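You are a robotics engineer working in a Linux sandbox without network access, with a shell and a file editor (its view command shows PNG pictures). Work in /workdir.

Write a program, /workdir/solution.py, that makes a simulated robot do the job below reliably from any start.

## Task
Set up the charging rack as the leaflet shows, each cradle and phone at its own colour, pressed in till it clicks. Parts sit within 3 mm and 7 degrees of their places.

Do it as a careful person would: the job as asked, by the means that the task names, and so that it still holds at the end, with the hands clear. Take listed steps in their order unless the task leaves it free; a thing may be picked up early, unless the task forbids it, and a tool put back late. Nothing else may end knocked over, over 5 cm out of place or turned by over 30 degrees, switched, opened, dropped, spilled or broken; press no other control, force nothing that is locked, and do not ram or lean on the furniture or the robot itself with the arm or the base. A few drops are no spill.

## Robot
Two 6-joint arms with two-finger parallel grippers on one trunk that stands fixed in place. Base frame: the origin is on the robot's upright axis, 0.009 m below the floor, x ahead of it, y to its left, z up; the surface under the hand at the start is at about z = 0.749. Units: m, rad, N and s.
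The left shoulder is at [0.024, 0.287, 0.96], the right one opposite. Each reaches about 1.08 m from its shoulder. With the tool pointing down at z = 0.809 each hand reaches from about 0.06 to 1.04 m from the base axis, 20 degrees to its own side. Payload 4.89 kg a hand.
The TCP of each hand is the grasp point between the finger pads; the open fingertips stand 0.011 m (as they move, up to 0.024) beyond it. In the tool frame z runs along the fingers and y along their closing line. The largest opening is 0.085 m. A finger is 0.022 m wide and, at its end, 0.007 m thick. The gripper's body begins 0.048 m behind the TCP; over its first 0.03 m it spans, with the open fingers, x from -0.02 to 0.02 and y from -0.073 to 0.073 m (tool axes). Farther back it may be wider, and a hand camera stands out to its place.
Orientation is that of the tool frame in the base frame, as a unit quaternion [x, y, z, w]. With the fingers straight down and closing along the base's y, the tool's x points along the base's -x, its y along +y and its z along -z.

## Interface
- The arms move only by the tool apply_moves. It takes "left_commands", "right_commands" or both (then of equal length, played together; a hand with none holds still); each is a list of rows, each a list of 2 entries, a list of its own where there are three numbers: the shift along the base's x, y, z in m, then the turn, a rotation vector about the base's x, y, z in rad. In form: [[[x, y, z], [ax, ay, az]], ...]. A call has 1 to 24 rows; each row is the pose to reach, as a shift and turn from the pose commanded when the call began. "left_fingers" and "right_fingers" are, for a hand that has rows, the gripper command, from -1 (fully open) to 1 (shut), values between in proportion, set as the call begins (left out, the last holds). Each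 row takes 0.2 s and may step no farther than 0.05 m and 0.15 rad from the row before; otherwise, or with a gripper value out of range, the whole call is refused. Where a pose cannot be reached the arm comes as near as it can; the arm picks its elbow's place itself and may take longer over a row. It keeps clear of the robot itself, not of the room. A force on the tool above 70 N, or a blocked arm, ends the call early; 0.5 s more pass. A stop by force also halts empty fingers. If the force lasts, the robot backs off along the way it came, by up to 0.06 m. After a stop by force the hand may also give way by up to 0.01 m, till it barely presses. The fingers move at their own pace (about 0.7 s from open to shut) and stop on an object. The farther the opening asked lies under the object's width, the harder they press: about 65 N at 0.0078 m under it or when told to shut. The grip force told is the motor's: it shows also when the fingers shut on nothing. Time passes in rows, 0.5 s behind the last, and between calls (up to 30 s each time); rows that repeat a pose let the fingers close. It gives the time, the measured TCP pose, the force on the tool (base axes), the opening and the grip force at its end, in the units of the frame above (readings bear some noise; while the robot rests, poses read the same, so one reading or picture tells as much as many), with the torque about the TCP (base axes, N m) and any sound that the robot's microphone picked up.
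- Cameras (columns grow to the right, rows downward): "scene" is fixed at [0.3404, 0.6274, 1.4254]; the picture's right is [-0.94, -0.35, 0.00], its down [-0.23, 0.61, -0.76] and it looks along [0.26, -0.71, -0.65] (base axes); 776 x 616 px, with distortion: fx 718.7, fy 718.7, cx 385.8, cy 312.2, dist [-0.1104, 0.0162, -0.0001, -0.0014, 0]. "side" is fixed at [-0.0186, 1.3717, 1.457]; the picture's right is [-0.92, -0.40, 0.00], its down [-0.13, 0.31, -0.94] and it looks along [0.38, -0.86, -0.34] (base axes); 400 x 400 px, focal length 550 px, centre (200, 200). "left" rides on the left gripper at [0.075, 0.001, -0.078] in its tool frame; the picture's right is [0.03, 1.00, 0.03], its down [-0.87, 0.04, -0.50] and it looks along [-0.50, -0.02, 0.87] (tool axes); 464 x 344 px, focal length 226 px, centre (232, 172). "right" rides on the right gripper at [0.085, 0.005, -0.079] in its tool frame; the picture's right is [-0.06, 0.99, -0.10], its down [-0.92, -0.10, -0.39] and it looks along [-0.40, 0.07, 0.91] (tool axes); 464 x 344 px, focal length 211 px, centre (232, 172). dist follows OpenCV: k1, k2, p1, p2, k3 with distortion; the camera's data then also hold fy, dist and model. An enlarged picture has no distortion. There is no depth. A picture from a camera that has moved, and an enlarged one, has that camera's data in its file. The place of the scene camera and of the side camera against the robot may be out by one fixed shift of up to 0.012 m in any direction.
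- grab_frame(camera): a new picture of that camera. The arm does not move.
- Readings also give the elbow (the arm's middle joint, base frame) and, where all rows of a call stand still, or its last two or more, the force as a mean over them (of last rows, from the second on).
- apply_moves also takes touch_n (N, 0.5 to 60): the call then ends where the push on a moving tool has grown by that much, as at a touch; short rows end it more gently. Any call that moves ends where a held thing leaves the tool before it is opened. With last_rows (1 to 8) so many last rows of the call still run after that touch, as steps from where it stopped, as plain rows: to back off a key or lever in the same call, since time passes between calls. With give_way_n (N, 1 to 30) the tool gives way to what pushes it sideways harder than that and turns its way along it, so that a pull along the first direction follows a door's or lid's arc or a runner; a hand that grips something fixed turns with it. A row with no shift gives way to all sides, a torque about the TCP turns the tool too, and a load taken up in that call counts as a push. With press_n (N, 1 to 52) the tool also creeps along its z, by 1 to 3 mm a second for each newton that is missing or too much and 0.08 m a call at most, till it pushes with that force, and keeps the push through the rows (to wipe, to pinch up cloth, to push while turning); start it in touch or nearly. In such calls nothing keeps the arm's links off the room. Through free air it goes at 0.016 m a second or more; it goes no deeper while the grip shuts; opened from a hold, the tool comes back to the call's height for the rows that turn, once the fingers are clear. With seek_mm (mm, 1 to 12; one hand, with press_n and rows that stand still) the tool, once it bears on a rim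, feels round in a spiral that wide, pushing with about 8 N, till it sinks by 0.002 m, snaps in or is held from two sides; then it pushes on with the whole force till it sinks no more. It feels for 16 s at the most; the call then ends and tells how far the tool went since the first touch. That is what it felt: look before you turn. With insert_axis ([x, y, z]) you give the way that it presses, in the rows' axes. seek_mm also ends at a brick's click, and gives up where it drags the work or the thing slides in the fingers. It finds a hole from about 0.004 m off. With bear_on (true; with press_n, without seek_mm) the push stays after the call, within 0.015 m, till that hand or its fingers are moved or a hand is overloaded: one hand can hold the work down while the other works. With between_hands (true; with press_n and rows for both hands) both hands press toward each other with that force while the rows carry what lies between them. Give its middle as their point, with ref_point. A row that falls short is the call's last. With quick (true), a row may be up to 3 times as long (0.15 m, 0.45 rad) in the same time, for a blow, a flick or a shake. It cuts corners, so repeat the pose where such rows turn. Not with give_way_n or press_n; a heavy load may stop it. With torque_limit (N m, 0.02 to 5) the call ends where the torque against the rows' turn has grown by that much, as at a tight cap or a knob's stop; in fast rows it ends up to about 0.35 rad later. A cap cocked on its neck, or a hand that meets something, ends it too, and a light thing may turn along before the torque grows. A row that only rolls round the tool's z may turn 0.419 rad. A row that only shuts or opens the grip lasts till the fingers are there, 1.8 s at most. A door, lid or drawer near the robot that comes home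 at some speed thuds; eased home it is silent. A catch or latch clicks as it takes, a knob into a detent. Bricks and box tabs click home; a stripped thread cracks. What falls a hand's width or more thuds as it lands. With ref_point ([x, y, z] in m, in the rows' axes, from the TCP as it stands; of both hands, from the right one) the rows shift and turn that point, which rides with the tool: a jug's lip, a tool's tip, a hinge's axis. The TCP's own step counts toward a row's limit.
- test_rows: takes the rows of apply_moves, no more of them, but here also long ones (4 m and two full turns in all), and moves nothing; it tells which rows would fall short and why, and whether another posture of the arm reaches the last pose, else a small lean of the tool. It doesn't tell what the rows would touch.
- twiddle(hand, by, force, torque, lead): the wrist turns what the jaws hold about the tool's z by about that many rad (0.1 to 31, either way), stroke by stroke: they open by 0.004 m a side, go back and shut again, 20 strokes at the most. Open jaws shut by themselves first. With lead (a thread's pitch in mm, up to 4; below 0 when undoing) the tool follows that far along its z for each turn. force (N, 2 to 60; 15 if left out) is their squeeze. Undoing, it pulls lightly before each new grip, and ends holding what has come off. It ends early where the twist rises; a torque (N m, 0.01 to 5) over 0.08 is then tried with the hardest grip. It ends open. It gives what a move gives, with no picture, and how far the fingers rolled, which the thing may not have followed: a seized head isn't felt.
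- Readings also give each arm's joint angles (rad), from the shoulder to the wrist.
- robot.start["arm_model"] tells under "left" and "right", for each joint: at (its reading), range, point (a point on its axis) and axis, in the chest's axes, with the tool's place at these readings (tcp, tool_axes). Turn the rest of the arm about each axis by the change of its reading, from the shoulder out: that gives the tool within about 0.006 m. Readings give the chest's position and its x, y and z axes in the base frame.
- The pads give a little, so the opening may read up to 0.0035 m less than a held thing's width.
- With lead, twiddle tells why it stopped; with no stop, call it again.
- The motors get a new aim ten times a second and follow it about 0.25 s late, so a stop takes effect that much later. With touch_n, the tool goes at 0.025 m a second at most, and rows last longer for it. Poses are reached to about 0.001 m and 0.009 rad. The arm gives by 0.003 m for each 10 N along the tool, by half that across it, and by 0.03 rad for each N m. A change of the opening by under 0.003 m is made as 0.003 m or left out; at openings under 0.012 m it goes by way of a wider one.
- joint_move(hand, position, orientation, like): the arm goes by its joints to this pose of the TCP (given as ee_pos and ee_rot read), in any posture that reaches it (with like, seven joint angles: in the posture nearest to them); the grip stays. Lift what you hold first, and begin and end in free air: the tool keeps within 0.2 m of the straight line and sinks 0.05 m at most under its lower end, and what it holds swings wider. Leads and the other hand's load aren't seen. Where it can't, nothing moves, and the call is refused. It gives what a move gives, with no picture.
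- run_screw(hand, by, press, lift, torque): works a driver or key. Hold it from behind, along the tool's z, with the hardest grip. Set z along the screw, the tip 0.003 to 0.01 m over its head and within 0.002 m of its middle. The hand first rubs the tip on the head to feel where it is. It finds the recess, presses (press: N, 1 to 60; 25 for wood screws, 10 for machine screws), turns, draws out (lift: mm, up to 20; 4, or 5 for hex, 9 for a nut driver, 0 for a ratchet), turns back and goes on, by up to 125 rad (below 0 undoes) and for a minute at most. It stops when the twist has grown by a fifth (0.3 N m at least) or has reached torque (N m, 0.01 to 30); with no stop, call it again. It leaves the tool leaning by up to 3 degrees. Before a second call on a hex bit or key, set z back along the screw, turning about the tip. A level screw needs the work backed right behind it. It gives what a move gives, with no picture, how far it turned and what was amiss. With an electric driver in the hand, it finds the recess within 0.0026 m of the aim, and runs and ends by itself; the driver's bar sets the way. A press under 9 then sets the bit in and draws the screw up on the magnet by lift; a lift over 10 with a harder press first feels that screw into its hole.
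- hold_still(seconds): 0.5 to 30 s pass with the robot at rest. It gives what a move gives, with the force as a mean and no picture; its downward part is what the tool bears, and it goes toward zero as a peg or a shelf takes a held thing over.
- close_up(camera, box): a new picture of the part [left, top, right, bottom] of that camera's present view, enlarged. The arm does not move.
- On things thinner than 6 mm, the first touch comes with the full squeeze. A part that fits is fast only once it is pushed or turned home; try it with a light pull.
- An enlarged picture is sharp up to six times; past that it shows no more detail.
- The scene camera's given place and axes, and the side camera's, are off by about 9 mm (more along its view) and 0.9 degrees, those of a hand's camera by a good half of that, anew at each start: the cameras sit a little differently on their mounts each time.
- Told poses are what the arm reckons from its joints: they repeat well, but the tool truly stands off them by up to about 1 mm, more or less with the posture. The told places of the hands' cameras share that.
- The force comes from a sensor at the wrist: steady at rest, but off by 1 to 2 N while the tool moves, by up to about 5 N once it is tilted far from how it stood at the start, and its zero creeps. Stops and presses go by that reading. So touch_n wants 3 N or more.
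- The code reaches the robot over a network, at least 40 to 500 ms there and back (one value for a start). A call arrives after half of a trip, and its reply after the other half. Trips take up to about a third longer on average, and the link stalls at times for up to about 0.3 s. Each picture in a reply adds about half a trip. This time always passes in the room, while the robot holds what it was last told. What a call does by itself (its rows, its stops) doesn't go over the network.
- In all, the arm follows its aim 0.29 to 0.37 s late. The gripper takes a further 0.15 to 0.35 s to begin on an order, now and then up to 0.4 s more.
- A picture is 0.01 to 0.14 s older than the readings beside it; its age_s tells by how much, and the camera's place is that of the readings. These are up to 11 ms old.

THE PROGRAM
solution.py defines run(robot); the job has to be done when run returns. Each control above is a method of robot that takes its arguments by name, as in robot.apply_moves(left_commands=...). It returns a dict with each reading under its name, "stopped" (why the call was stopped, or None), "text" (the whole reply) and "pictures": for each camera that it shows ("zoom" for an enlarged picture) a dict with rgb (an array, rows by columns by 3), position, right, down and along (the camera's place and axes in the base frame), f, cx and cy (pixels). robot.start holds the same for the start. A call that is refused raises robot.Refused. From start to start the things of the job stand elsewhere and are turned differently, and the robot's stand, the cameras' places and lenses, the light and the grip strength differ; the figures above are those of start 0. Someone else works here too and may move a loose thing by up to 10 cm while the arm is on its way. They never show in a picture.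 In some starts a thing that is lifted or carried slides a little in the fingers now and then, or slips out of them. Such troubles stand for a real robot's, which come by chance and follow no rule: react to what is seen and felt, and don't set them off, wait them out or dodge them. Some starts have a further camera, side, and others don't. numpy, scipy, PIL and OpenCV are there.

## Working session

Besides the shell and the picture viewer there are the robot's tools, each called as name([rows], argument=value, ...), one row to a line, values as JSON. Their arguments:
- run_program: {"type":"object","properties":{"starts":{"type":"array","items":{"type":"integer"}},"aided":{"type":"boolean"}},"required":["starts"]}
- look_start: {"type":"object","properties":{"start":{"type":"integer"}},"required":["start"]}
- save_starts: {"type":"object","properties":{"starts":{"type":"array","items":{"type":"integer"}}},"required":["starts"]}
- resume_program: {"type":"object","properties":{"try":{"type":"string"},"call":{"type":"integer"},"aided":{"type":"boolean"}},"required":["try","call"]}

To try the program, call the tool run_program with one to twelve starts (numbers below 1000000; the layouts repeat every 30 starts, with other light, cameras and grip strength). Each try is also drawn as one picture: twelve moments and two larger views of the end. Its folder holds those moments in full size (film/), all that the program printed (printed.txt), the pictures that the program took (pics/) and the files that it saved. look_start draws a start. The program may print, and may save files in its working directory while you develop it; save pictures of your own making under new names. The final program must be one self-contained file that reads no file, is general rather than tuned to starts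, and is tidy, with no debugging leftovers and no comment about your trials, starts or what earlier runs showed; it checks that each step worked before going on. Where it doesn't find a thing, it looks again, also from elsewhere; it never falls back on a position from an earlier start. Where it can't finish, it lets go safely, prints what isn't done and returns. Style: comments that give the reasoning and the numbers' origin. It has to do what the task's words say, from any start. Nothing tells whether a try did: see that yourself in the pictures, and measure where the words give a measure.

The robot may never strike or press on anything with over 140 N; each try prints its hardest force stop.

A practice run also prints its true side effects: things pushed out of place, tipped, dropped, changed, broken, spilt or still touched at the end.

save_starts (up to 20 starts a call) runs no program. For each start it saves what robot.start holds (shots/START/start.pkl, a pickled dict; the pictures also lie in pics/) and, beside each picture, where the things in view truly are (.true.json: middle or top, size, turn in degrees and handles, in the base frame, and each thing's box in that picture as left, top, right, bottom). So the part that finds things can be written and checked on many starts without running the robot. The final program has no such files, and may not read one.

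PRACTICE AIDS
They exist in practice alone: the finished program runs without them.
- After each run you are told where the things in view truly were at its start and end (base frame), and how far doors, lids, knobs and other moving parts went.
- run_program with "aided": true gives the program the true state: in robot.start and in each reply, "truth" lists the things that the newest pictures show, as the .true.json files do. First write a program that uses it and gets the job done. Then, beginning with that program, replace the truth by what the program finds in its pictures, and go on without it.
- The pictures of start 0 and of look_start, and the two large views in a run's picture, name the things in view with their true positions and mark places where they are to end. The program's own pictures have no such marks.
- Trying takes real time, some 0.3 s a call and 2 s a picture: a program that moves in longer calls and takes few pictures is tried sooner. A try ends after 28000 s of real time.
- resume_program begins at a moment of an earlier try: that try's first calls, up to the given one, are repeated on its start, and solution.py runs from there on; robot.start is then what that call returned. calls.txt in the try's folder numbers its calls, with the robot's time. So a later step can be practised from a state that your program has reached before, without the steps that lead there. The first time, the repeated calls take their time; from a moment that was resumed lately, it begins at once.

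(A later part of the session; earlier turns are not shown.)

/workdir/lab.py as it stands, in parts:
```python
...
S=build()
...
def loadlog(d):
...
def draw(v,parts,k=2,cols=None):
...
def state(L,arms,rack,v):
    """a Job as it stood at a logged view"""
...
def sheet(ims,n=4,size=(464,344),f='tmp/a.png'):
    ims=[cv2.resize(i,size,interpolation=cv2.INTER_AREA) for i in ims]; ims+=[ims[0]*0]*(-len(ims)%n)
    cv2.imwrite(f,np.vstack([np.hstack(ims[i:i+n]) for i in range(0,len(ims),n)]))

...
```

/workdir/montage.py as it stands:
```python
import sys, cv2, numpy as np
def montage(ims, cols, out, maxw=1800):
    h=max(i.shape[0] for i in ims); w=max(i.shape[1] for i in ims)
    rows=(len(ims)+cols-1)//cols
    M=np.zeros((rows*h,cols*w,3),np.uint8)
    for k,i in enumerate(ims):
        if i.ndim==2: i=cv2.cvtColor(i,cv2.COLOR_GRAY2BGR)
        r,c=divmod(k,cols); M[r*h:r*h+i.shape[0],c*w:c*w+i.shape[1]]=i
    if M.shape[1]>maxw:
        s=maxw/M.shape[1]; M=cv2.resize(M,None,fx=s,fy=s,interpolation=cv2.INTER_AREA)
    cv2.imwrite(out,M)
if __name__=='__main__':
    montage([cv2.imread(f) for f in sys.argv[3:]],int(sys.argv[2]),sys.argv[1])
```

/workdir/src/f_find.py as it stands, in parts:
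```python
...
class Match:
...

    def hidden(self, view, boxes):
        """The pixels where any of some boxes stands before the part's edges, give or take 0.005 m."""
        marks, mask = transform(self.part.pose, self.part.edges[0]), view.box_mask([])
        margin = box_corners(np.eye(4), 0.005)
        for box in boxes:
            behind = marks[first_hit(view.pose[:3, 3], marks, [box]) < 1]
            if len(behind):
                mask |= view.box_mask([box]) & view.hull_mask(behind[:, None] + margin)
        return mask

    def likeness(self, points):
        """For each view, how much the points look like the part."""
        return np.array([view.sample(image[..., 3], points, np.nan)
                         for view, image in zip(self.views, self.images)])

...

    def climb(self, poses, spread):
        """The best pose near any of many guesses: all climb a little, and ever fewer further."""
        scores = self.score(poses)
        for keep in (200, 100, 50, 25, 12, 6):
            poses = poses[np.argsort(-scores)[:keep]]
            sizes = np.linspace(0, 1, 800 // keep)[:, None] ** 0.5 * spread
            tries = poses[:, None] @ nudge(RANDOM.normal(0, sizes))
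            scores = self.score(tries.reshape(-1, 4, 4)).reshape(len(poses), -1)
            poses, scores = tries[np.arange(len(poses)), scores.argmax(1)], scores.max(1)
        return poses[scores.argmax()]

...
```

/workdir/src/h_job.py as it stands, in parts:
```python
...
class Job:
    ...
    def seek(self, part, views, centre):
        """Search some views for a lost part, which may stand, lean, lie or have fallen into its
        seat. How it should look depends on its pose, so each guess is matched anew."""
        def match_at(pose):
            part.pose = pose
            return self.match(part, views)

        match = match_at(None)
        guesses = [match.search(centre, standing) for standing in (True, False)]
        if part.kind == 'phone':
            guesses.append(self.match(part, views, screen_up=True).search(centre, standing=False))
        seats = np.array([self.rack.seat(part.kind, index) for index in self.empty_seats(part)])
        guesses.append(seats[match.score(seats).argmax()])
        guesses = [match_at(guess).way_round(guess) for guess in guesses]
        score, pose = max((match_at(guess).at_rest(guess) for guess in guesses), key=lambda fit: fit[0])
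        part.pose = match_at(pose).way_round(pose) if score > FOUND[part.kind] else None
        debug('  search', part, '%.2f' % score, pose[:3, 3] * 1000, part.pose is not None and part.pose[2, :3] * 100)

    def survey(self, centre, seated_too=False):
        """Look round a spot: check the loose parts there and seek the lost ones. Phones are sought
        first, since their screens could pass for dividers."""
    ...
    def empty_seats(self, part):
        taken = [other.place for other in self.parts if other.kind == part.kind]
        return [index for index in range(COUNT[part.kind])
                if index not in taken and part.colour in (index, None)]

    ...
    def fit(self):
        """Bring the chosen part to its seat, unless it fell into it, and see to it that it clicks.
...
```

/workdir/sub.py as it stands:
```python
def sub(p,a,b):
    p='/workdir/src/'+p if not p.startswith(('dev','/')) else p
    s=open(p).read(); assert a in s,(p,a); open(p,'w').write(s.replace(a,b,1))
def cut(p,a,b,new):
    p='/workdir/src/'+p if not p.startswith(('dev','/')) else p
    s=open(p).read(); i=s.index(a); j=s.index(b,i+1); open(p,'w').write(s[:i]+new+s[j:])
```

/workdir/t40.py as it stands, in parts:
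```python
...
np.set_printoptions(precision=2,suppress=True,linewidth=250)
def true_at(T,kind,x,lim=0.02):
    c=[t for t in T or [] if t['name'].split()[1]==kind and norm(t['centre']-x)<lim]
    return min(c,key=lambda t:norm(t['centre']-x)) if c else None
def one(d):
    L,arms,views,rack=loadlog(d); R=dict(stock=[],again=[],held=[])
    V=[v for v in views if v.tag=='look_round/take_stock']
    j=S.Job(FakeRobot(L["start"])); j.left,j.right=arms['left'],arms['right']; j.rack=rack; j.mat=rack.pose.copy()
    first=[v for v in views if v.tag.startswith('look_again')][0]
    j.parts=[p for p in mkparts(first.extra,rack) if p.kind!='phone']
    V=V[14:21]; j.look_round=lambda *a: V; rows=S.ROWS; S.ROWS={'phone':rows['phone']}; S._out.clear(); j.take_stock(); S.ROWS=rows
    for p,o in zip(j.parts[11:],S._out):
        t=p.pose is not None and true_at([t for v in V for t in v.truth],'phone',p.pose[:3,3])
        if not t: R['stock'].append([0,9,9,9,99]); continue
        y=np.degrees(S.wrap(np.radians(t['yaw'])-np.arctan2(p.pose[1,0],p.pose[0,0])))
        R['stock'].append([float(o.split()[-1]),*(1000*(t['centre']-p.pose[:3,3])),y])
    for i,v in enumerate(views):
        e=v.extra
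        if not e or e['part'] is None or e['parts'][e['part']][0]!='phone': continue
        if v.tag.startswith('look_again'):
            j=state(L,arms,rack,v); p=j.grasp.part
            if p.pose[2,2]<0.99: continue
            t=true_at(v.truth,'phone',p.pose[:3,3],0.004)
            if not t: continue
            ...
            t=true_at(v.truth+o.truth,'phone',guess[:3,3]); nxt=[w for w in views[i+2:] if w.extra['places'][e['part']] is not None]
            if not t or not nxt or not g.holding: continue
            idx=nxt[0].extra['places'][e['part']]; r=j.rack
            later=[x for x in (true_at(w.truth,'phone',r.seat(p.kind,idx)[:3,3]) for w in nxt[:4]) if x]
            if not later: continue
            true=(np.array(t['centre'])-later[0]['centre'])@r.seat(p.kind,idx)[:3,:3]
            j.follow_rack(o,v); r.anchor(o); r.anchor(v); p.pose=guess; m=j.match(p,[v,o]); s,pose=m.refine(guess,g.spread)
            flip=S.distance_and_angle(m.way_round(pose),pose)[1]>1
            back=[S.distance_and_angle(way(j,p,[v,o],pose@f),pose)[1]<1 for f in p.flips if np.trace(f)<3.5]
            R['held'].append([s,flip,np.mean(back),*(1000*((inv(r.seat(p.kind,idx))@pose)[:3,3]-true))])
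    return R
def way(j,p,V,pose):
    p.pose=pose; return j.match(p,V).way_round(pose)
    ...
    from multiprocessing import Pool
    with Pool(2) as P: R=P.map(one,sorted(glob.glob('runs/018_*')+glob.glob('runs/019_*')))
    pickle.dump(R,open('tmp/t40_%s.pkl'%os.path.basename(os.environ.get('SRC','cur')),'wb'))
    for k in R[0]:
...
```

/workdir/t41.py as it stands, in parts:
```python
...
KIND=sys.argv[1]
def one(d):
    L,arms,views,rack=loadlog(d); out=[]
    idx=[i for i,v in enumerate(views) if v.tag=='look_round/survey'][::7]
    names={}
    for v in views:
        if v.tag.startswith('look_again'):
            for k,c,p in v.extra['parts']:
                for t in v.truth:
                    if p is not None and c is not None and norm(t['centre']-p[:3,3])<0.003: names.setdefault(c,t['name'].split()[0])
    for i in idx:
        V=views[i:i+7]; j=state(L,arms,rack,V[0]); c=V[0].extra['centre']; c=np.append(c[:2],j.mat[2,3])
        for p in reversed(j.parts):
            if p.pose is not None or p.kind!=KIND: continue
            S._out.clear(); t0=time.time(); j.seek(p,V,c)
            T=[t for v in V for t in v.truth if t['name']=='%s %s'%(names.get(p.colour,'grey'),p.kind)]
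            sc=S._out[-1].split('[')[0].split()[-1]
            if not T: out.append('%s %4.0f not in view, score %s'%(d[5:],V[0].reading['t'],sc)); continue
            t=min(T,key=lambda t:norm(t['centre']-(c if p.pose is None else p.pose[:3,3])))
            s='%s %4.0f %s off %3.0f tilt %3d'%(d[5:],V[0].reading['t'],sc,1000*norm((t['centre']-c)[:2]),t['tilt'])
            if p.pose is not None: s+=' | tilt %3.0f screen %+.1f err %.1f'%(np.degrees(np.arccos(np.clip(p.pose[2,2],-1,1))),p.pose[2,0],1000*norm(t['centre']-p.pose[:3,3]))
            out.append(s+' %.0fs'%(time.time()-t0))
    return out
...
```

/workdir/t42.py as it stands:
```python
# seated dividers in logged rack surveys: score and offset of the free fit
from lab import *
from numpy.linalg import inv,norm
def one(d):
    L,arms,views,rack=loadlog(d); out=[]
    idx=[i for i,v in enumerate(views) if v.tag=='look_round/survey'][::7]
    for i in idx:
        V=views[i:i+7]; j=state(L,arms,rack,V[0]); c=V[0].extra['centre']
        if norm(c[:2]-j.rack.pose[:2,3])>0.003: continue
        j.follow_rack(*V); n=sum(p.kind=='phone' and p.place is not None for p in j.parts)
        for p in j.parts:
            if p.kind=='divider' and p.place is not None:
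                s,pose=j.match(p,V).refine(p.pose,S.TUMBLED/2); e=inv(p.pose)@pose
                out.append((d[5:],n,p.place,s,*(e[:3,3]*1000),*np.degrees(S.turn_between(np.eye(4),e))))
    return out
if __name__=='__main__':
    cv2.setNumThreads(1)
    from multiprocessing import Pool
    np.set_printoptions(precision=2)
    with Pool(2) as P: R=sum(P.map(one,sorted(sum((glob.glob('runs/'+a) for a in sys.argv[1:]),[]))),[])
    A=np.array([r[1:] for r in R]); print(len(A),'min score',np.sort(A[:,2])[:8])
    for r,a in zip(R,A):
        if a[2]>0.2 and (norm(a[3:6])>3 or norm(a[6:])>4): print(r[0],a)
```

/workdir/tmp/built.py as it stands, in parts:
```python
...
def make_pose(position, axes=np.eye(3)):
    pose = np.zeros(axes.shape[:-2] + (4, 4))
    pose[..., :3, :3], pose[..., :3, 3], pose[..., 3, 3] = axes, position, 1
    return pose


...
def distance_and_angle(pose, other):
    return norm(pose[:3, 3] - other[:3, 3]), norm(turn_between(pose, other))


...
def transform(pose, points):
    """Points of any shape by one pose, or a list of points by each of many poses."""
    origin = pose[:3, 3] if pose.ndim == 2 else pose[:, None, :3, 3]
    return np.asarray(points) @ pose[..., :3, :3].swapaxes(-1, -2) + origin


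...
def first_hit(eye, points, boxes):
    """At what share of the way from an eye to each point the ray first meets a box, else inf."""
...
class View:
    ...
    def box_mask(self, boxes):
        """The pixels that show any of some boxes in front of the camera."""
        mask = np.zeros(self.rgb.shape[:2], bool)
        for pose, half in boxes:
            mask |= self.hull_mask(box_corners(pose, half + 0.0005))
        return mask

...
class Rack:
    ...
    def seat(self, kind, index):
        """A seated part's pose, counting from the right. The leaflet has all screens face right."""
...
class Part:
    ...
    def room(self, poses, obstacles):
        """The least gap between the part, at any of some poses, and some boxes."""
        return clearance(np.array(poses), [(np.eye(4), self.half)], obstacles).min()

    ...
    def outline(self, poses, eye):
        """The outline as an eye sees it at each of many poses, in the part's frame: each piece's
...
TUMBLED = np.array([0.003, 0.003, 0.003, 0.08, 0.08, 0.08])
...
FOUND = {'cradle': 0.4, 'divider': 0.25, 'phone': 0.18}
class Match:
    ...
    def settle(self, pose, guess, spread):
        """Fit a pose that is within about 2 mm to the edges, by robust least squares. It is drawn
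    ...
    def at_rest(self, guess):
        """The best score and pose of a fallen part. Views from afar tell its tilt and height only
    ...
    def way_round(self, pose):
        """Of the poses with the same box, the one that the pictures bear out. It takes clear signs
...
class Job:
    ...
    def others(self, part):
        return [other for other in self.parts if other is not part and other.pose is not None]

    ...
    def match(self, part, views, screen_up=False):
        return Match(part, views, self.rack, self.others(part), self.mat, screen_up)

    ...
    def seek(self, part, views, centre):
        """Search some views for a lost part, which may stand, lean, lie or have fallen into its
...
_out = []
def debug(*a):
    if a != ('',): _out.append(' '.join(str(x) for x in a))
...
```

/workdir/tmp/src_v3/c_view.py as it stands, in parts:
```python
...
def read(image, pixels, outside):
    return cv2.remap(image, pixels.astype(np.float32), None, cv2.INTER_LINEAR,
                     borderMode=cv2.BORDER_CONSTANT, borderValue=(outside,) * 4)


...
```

View /workdir/tmp/a.png

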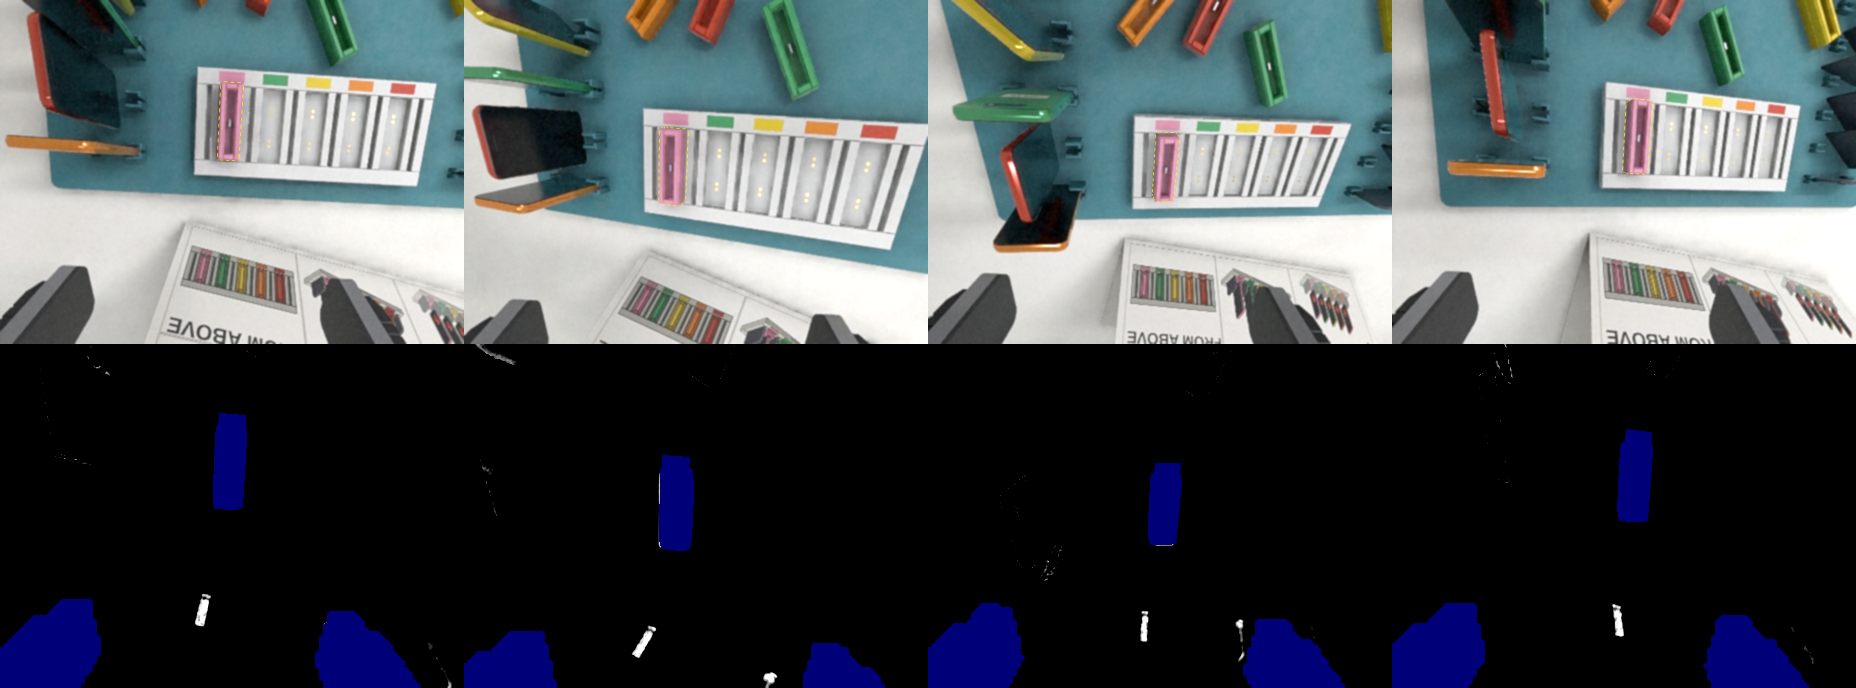

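```bash
cd /workdir && python3 - <<'EOF'
from sub import *
cut('f_find.py','    def hidden(self','    def likeness(self, points)','''    def hidden(self, view, boxes):
        """The pixels where any of some boxes stands before the outline, give or take 0.005 m."""
        pose, eye, mask = self.part.pose, view.pose[:3, 3], view.box_mask([])
        points, _, length = self.part.outline(pose[None], eye)
        marks = transform(pose, points[length > 0])
        for box in boxes:
            behind = [(make_pose(mark), 0.005) for mark in marks[first_hit(eye, marks, [box]) < 1]]
            if behind:
                mask |= view.box_mask([box]) & view.box_mask(behind)
        return mask

''')
s=open('t40.py').read()
s=s.replace("'phone'","KIND").replace("def true_at","KIND=sys.argv[1]; K=list(S.ROWS).index(KIND)\ndef true_at").replace("V[14:21]","V[7*K:7*K+7]").replace("if p.kind!=KIND]","if list(S.ROWS).index(p.kind)<K]; n0=len(j.parts)").replace("j.parts[11:]","j.parts[n0:]")
s=s.replace("        R['stock'].append([float(","        if KIND!='phone': y=(y+90)%180-90\n        R['stock'].append([float(").replace("t['name'].split()[1]==kind","t['name'].split()[1]==kind").replace("'tmp/t40_%s.pkl'%os","'tmp/t40_'+KIND+'_%s.pkl'%os")
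s=s.replace("back=[S.distance_and_angle(way(j,p,[v,o],pose@f),pose)[1]<1 for f in p.flips if np.trace(f)<3.5]","back=0").replace("glob.glob('runs/018_*')+glob.glob('runs/019_*')","glob.glob('runs/018_*')+glob.glob('runs/025_*')")
open('t40.py','w').write(s)
EOF
export OMP_NUM_THREADS=1; (for k in cradle divider phone; do for s in tmp/src_v5 src; do echo $k $s; SRC=$s python3 t40.py $k; done; done; python3 t42.py '018_*' '019_*' | head -3 ) > tmp/t40.txt 2>&1 &
sleep 1; python3 t41.py cradle '025_start15[34]' | awk '$2<620'
```

```text
025_start153  224 0.59 off   1 tilt   0 | tilt   1 screen +0.0 err 0.9 12s
025_start153  248 0.66 off 183 tilt   0 | tilt   2 screen -0.0 err 1.8 12s
025_start153  278 0.00 off 330 tilt   0 12s
025_start153  315 0.40 off 156 tilt   0 11s
025_start153  346 0.71 off 105 tilt   0 | tilt   7 screen +0.1 err 0.9 12s
025_start153  453 0.95 off  91 tilt   0 | tilt   0 screen -0.0 err 0.6 13s
025_start153  453 0.00 off 284 tilt   0 12s
025_start154  466 0.46 off   1 tilt   0 | tilt   6 screen -0.1 err 6.4 12s
025_start154  497 0.55 off 183 tilt   0 | tilt   2 screen -0.0 err 0.8 11s
025_start154  532 0.00 off 329 tilt   0 11s
025_start154  574 0.24 off 157 tilt   0 11s
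025_start154  613 0.61 off 104 tilt   0 | tilt   3 screen -0.0 err 2.7 11s
```

```bash
sleep 575; cat /workdir/tmp/t40.txt | wc -l
```

```text
24
```

```bash
sleep 500; cat /workdir/tmp/t40.txt
```

```text
cradle tmp/src_v5
stock 110 mean [ 0.9  -0.14 -0.15  0.22  0.04] sd [0.07 0.48 0.52 0.4  0.32] min [ 0.75 -1.26 -1.68 -0.66 -0.64] max [0.98 1.08 0.92 0.98 0.64]
again 117 mean [ 0.95 -0.   -0.07 -0.08  0.35] sd [0.05 0.   0.49 0.47 0.5 ] min [ 0.81 -0.01 -1.53 -1.42 -0.73] max [1.   0.03 1.12 1.29 2.17]
held 117 mean [ 0.83  0.    0.   -0.09 -0.03 -0.67] sd [0.03 0.   0.   0.5  0.47 0.47] min [ 0.71  0.    0.   -1.23 -1.18 -2.2 ] max [0.9  0.   0.   0.98 0.91 0.38]
cradle src
stock 110 mean [ 0.9  -0.14 -0.15  0.21  0.04] sd [0.07 0.48 0.52 0.38 0.32] min [ 0.74 -1.24 -1.75 -0.69 -0.68] max [0.98 1.07 0.92 0.89 0.6 ]
again 117 mean [ 0.95 -0.   -0.07 -0.08  0.35] sd [0.05 0.   0.49 0.47 0.5 ] min [ 0.81 -0.01 -1.53 -1.42 -0.73] max [1.   0.03 1.05 1.29 2.17]
held 117 mean [ 0.83  0.    0.   -0.09 -0.03 -0.67] sd [0.03 0.   0.   0.5  0.47 0.47] min [ 0.71  0.    0.   -1.24 -1.17 -2.2 ] max [0.9  0.   0.   0.98 0.91 0.4 ]
divider tmp/src_v5
stock 132 mean [ 0.48 -0.22  0.04 -0.16  0.02] sd [0.08 0.51 0.62 0.49 0.3 ] min [ 0.35 -1.69 -1.36 -1.63 -0.68] max [0.66 1.03 1.67 0.64 0.69]
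again 136 mean [ 0.59  0.   -0.03 -0.09 -0.15] sd [0.1  0.04 0.54 0.57 0.54] min [ 0.34 -0.19 -1.08 -1.46 -1.66] max [0.77 0.08 1.46 1.27 2.86]
held 148 mean [0.57 0.   0.   0.03 0.23 0.02] sd [0.11 0.   0.   0.53 0.56 0.61] min [ 0.34  0.    0.   -1.45 -1.17 -2.18] max [0.81 0.   0.   1.2  1.3  1.41]
divider src
stock 132 mean [ 0.48 -0.22  0.04 -0.16  0.02] sd [0.08 0.51 0.62 0.49 0.3 ] min [ 0.35 -1.69 -1.36 -1.63 -0.68] max [0.66 1.03 1.67 0.64 0.69]
again 136 mean [ 0.59  0.   -0.03 -0.09 -0.15] sd [0.1  0.04 0.54 0.57 0.54] min [ 0.34 -0.19 -1.08 -1.46 -1.66] max [0.77 0.08 1.46 1.27 2.86]
held 148 mean [0.57 0.   0.   0.03 0.23 0.02] sd [0.11 0.   0.   0.53 0.56 0.61] min [ 0.34  0.    0.   -1.45 -1.17 -2.18] max [0.81 0.   0.   1.2  1.3  1.41]
phone tmp/src_v5
stock 110 mean [ 0.55 -0.21  0.09 -0.06 -0.03] sd [0.11 0.57 0.46 0.47 0.38] min [ 0.33 -1.37 -1.06 -1.31 -0.95] max [0.84 1.14 1.2  0.95 0.87]
again 113 mean [ 0.74  0.01  0.26 -0.02 -0.06] sd [0.15 0.06 0.6  0.47 0.49] min [ 0.24 -0.24 -1.19 -1.06 -1.32] max [0.96 0.28 1.94 1.07 1.01]
held 103 mean [ 0.66  0.    0.   -0.01 -0.01  0.11] sd [0.16 0.   0.   0.51 0.58 1.02] min [ 0.19  0.    0.   -1.33 -1.72 -1.7 ] max [0.84 0.   0.   1.16 1.48 6.18]
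phone src
stock 110 mean [ 0.55 -0.2   0.08 -0.05 -0.03] sd [0.1  0.58 0.46 0.51 0.39] min [ 0.34 -1.43 -1.09 -1.31 -0.88] max [0.8  1.14 1.19 1.2  0.96]
again 113 mean [ 0.75  0.01  0.26 -0.02 -0.05] sd [0.13 0.06 0.6  0.47 0.49] min [ 0.28 -0.24 -1.19 -1.06 -1.32] max [0.96 0.28 1.94 1.07 1.01]
held 103 mean [ 0.68  0.    0.   -0.02 -0.    0.09] sd [0.12 0.   0.   0.51 0.59 1.04] min [ 0.31  0.    0.   -1.33 -1.8  -1.7 ] max [0.84 0.   0.   1.16 1.48 6.18]
264 min score [0.09 0.11 0.13 0.14 0.14 0.14 0.14 0.15]
018_start107 [ 0.    5.    0.61  0.23  0.85 -3.12  0.24 -0.29  0.29]
018_start90 [ 0.    5.    0.5  -0.15  0.36 -3.11  0.07  2.15  0.21]
```

```bash
cd /workdir && pgrep -af "t4[0-9].py"; python3 - <<'EOF'
from sub import *
cut('h_job.py','        seats = np.array([self.rack.seat(part.kind, index) for index in self.empty','        part.pose = match_at(pose).way_round(pose) if score','''        guesses = [match_at(guess).way_round(guess) for guess in guesses]
        fits = [match_at(guess).at_rest(guess) for guess in guesses]
        seats = [self.rack.seat(part.kind, index) for index in self.empty_seats(part)]
        fits += [match_at(seat).settle(seat, seat, TUMBLED / 6) for seat in seats]
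        debug('  fits', [round(100 * fit[0]) for fit in fits])
        score, pose = max(fits, key=lambda fit: fit[0])
''')
s=open('t41.py').read()
s=s.replace("out.append(s+' %.0fs'%(time.time()-t0))","out.append(s+S._out[-2])")
open('t41.py','w').write(s)
EOF
sed -n '/def seek/,/def survey/p' src/h_job.py; export OMP_NUM_THREADS=1; python3 t41.py cradle '025_start15[34]' | awk '$2<620';  python3 t41.py divider '025_start167' '025_start156'
```

```text
    def seek(self, part, views, centre):
        """Search some views for a lost part, which may stand, lean, lie or have fallen into its
        seat. How it should look depends on its pose, so each guess is matched anew."""
        def match_at(pose):
            part.pose = pose
            return self.match(part, views)

        match = match_at(None)
        guesses = [match.search(centre, standing) for standing in (True, False)]
        if part.kind == 'phone':
            guesses.append(self.match(part, views, screen_up=True).search(centre, standing=False))
        guesses = [match_at(guess).way_round(guess) for guess in guesses]
        fits = [match_at(guess).at_rest(guess) for guess in guesses]
        seats = [self.rack.seat(part.kind, index) for index in self.empty_seats(part)]
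        fits += [match_at(seat).settle(seat, seat, TUMBLED / 6) for seat in seats]
        debug('  fits', [round(100 * fit[0]) for fit in fits])
        score, pose = max(fits, key=lambda fit: fit[0])
        part.pose = match_at(pose).way_round(pose) if score > FOUND[part.kind] else None
        debug('  search', part, '%.2f' % score, pose[:3, 3] * 1000, part.pose is not None and part.pose[2, :3] * 100)

    def survey(self, centre, seated_too=False):
025_start153  224 0.59 off   1 tilt   0 | tilt   1 screen +0.0 err 0.9  fits [59, 54, 58]
025_start153  248 0.68 off 183 tilt   0 | tilt   2 screen -0.0 err 2.0  fits [63, 68, 66]
025_start153  278 0.00 off 330 tilt   0  fits [0, 0, 0]
025_start153  315 0.32 off 156 tilt   0  fits [23, 20, 32]
025_start153  346 0.70 off 105 tilt   0 | tilt   1 screen +0.0 err 0.5  fits [70, 68, 70]
025_start153  453 0.95 off  91 tilt   0 | tilt   0 screen +0.0 err 0.6  fits [95, 95, 0]
025_start153  453 0.00 off 284 tilt   0  fits [0, 0, 0]
025_start154  466 0.57 off   1 tilt   0 | tilt   1 screen +0.0 err 0.8  fits [42, 39, 57]
025_start154  497 0.55 off 183 tilt   0 | tilt   0 screen +0.0 err 0.2  fits [42, 55, 55]
025_start154  532 0.00 off 329 tilt   0  fits [0, 0, 0]
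025_start154  574 0.28 off 157 tilt   0  fits [20, 20, 28]
025_start154  613 0.65 off 104 tilt   0 | tilt   6 screen -0.1 err 1.9  fits [65, 60, 63]
025_start156  945 0.45 off   9 tilt   0 | tilt   0 screen +0.0 err 1.3  fits [45, 41, 0]
025_start167  652 0.72 off  43 tilt  91 | tilt  91 screen -0.8 err 0.8  fits [20, 72, 8, 3, 2, 4, 1]
025_start167  913 0.47 off  19 tilt 105 | tilt 104 screen -1.0 err 1.9  fits [15, 47, 0, 18, 0]
025_start167 1072 0.30 off 173 tilt   0 | tilt  12 screen +0.2 err 63.6  fits [30, 24, 2, 0]
025_start167 1091 0.26 off 174 tilt   0 | tilt  29 screen +0.5 err 73.8  fits [8, 26, 2, 0]
025_start167 1116 0.15 off  21 tilt   0  fits [1, 15, 0, 3]
025_start167 1146 0.19 off 137 tilt   0  fits [10, 19, 0, 0]
025_start167 1173 0.23 off  54 tilt   0  fits [5, 23, 3, -2]
025_start167 1194 0.17 off  23 tilt   0  fits [17, 17, 8, 0]
025_start167 1397 0.31 off  67 tilt  90 | tilt  95 screen +1.0 err 3.5  fits [10, 31, 1]
025_start167 1469 0.21 off  24 tilt  90  fits [5, 21, 1, 3]
025_start167 1494 0.31 off 174 tilt   0 | tilt  10 screen +0.2 err 64.5  fits [22, 31, 1, 0]
025_start167 1519 0.08 off 177 tilt   0  fits [0, 8, 0, 2]
025_start167 1548 0.22 off 137 tilt   0  fits [9, 22, 0, 0]
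025_start167 1573 0.06 off  56 tilt   7  fits [0, 6, 2, -1]
025_start167 1659 0.15 off 107 tilt   7  fits [9, 15, 1, 0]
025_start167 1698 0.47 off  18 tilt  90 | tilt  92 screen -1.0 err 1.1  fits [14, 47, 7, 0]
025_start167 1698 0.04 off  18 tilt  90  fits [4, 4, 2, 0]
```

```bash
cd /workdir && cat > t43.py <<'EOF'
from lab import *
L,arms,views,rack=loadlog('runs/025_start167')
W=[v for v in views if v.tag=='look_round/survey']; ims=[]
for i in range(0,len(W),7):
  V=W[i:i+7]
  if round(V[0].reading['t']) not in (1072,1091,1173): continue
  j=state(L,arms,rack,V[0]); c=np.append(V[0].extra['centre'][:2],j.mat[2,3]); p=[p for p in j.parts if p.pose is None][0]; S.FOUND['divider']=0.0; best=(0,None)
  for k in range(3):
    j.seek(p,V,c); s=float(S._out[-1].split('[')[0].split()[-1])
    print(V[0].reading['t'],s,S.transform(np.linalg.inv(j.mat),p.pose[:3,3]),p.pose[2,:3],'%.3f %.3f'%(p.room([p.pose],[j.rack.box]),p.room([p.pose],[o.box for o in j.others(p)])))
    if s>best[0]: best=(s,p.pose)
  p.pose=best[1]; ims+=[draw(v,[p]) for v in V[::2]]
sheet(ims,4)
EOF
OMP_NUM_THREADS=1 python3 t43.py
```

```text
1071.6 0.33 [-0.053 -0.053  0.03 ] [-0.336 -0.047 -0.941] -0.014 0.006
1071.6 0.3 [-0.059 -0.089  0.029] [-0.249 -0.007  0.968] -0.005 0.014
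1071.6 0.3 [-0.062 -0.031  0.029] [ 0.201 -0.022  0.979] -0.001 0.018
1091.4 0.26 [-0.07  -0.051  0.033] [ 0.482 -0.055  0.874] -0.002 0.016
1091.4 0.25 [-0.072 -0.026  0.035] [-0.483  0.001  0.876] 0.001 0.018
1091.4 0.3 [-0.06  -0.048  0.029] [-0.177  0.003  0.984] -0.002 0.017
1173.4 0.23 [-0.005 -0.077  0.038] [ 0.  1. -0.] -0.019 0.002
1173.4 0.31 [-0.     0.044  0.015] [-0.997 -0.019 -0.069] -0.009 -0.007
1173.4 0.06 [-0.    -0.081  0.002] [-1.  0. -0.] -0.004 0.008
```

View /workdir/tmp/a.png

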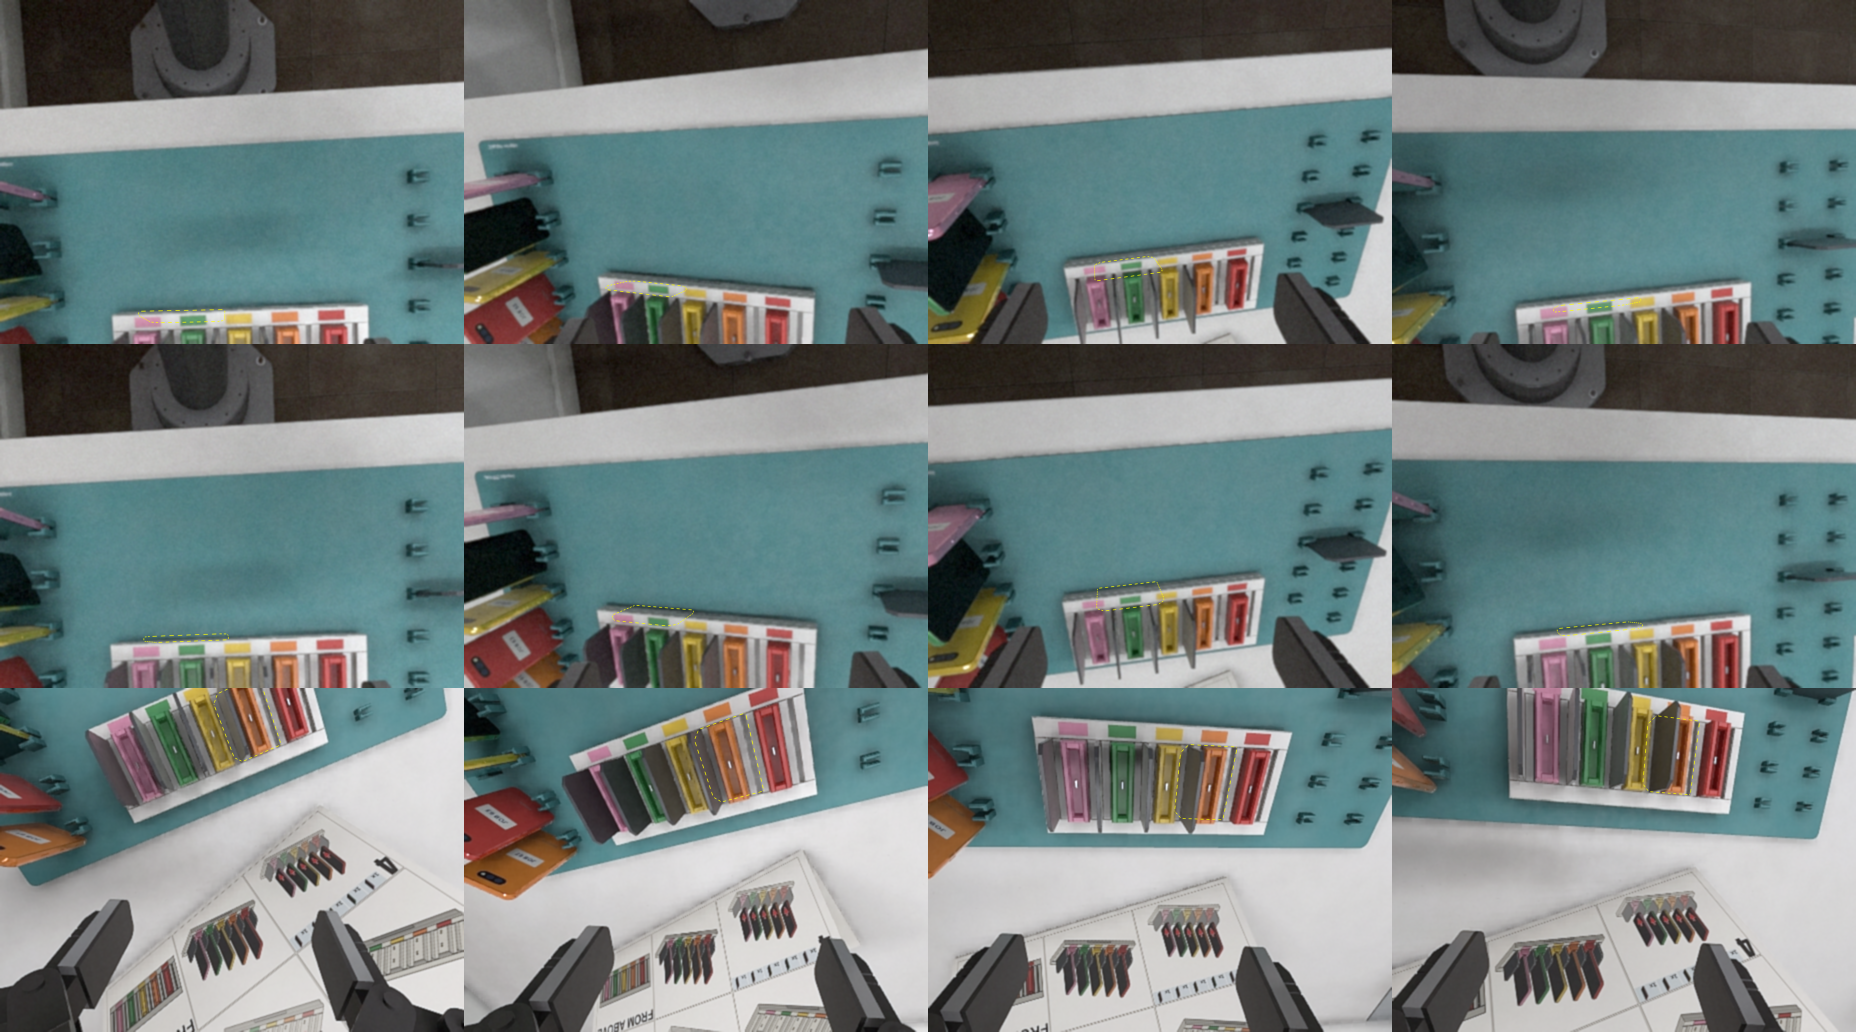

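```bash
cd /workdir && python3 - <<'EOF'
from sub import *
sub('f_find.py','    def climb(self, poses, spread):','''    def filled(self, pose):
        """How much all that lies within the outline looks like the part. This tells a plate from a
        mere dark line, which can score as well as a plate that is seen edge on."""
        inside = np.concatenate([image[view.box_mask([(pose, self.part.half)]), 3]
                                 for view, image in zip(self.views, self.images)])
        return np.nansum(inside) / (np.isfinite(inside).sum() + 1)

    def climb(self, poses, spread):''')
s=open('t41.py').read()
s=s.replace("out.append(s+S._out[-2])","out.append(s+(' fill %.2f'%j.match(p,V).filled(p.pose) if p.pose is not None else ''))")
s=s.replace("KIND=sys.argv[1]","KIND=sys.argv[1]; S.FOUND[KIND]*=float(os.environ.get('F',1))")
open('t41.py','w').write(s)
EOF
export OMP_NUM_THREADS=1; for k in divider phone cradle; do F=0.6 python3 t41.py $k '025_*' '019_*' '018_*' '024_*' > tmp/f_$k.txt; echo $k; echo -n ' true: '; awk '/fill/ && $(NF-2)<8{print $NF"/"$3}' tmp/f_$k.txt | sort -n | head -14 | tr '\n' ' '; echo; echo -n ' false: '; awk '/fill/ && $(NF-2)>=8{print $NF"/"$3"/"$(NF-2)}' tmp/f_$k.txt | sort -rn | tr '\n' ' '; echo; done
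```

```text
divider
 true: 0.55/0.40 0.61/0.43 0.63/0.39 0.65/0.43 0.66/0.43 0.66/0.43 0.67/0.36 0.67/0.42 0.67/0.42 0.67/0.46 0.68/0.43 0.70/0.47 0.70/0.50 0.70/0.55 
 false: 0.70/0.16/30.6 0.56/0.20/10.8 0.52/0.32/57.1 0.45/0.26/18.2 0.20/0.23/11.0 0.20/0.19/14.7 0.14/0.31/60.7 0.12/0.28/33.1 0.12/0.22/71.1 
phone
 true: 0.53/0.50 0.57/0.50 0.62/0.55 0.64/0.33 0.64/0.50 0.65/0.29 0.65/0.51 0.65/0.51 0.65/0.53 0.66/0.58 0.67/0.67 0.68/0.27 0.68/0.69 0.69/0.50 
 false: 0.81/0.85/8.0 
Still running in the background as job /tmp/bash_jobs.1000/ebe5d4daf32e (pid 8728).
```

```bash
cd /workdir && tail -3 /tmp/bash_jobs.1000/ebe5d4daf32e/stdout; python3 - <<'EOF'
from sub import *
sub('h_job.py','''        part.pose = match_at(pose).way_round(pose) if score > FOUND[part.kind] else None
''','''        match = match_at(pose)
        found = score > FOUND[part.kind] and match.filled(pose)
        part.pose = match.way_round(pose) if found else None
''')
cut('f_find.py','    def filled(self, pose):','    def climb(','''    def filled(self, pose):
        """Whether the outline's inside looks like the part too, glare and stickers allowed for. A
        mere dark line can score as well as a plate that is seen edge on."""
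        inside = np.concatenate([image[view.box_mask([(pose, self.part.half)]), 3]
                                 for view, image in zip(self.views, self.images)])
        return np.nansum(inside - 0.35) > 0

''')
EOF
cp -r src tmp/src_v8; ./mk.sh && python3 lint.py; awk 'length>104' solution.py; ./mkd.sh dev_run.py dev_drop.py
```

```text
cradle
 true: 0.61/0.40 0.62/0.45 0.67/0.50 0.68/0.51 0.69/0.55 0.71/0.53 0.71/0.58 0.72/0.44 0.72/0.56 0.72/0.56 0.72/0.58 0.77/0.34 0.78/0.36 0.78/0.77 
 false: 
unused [] [] set()
```

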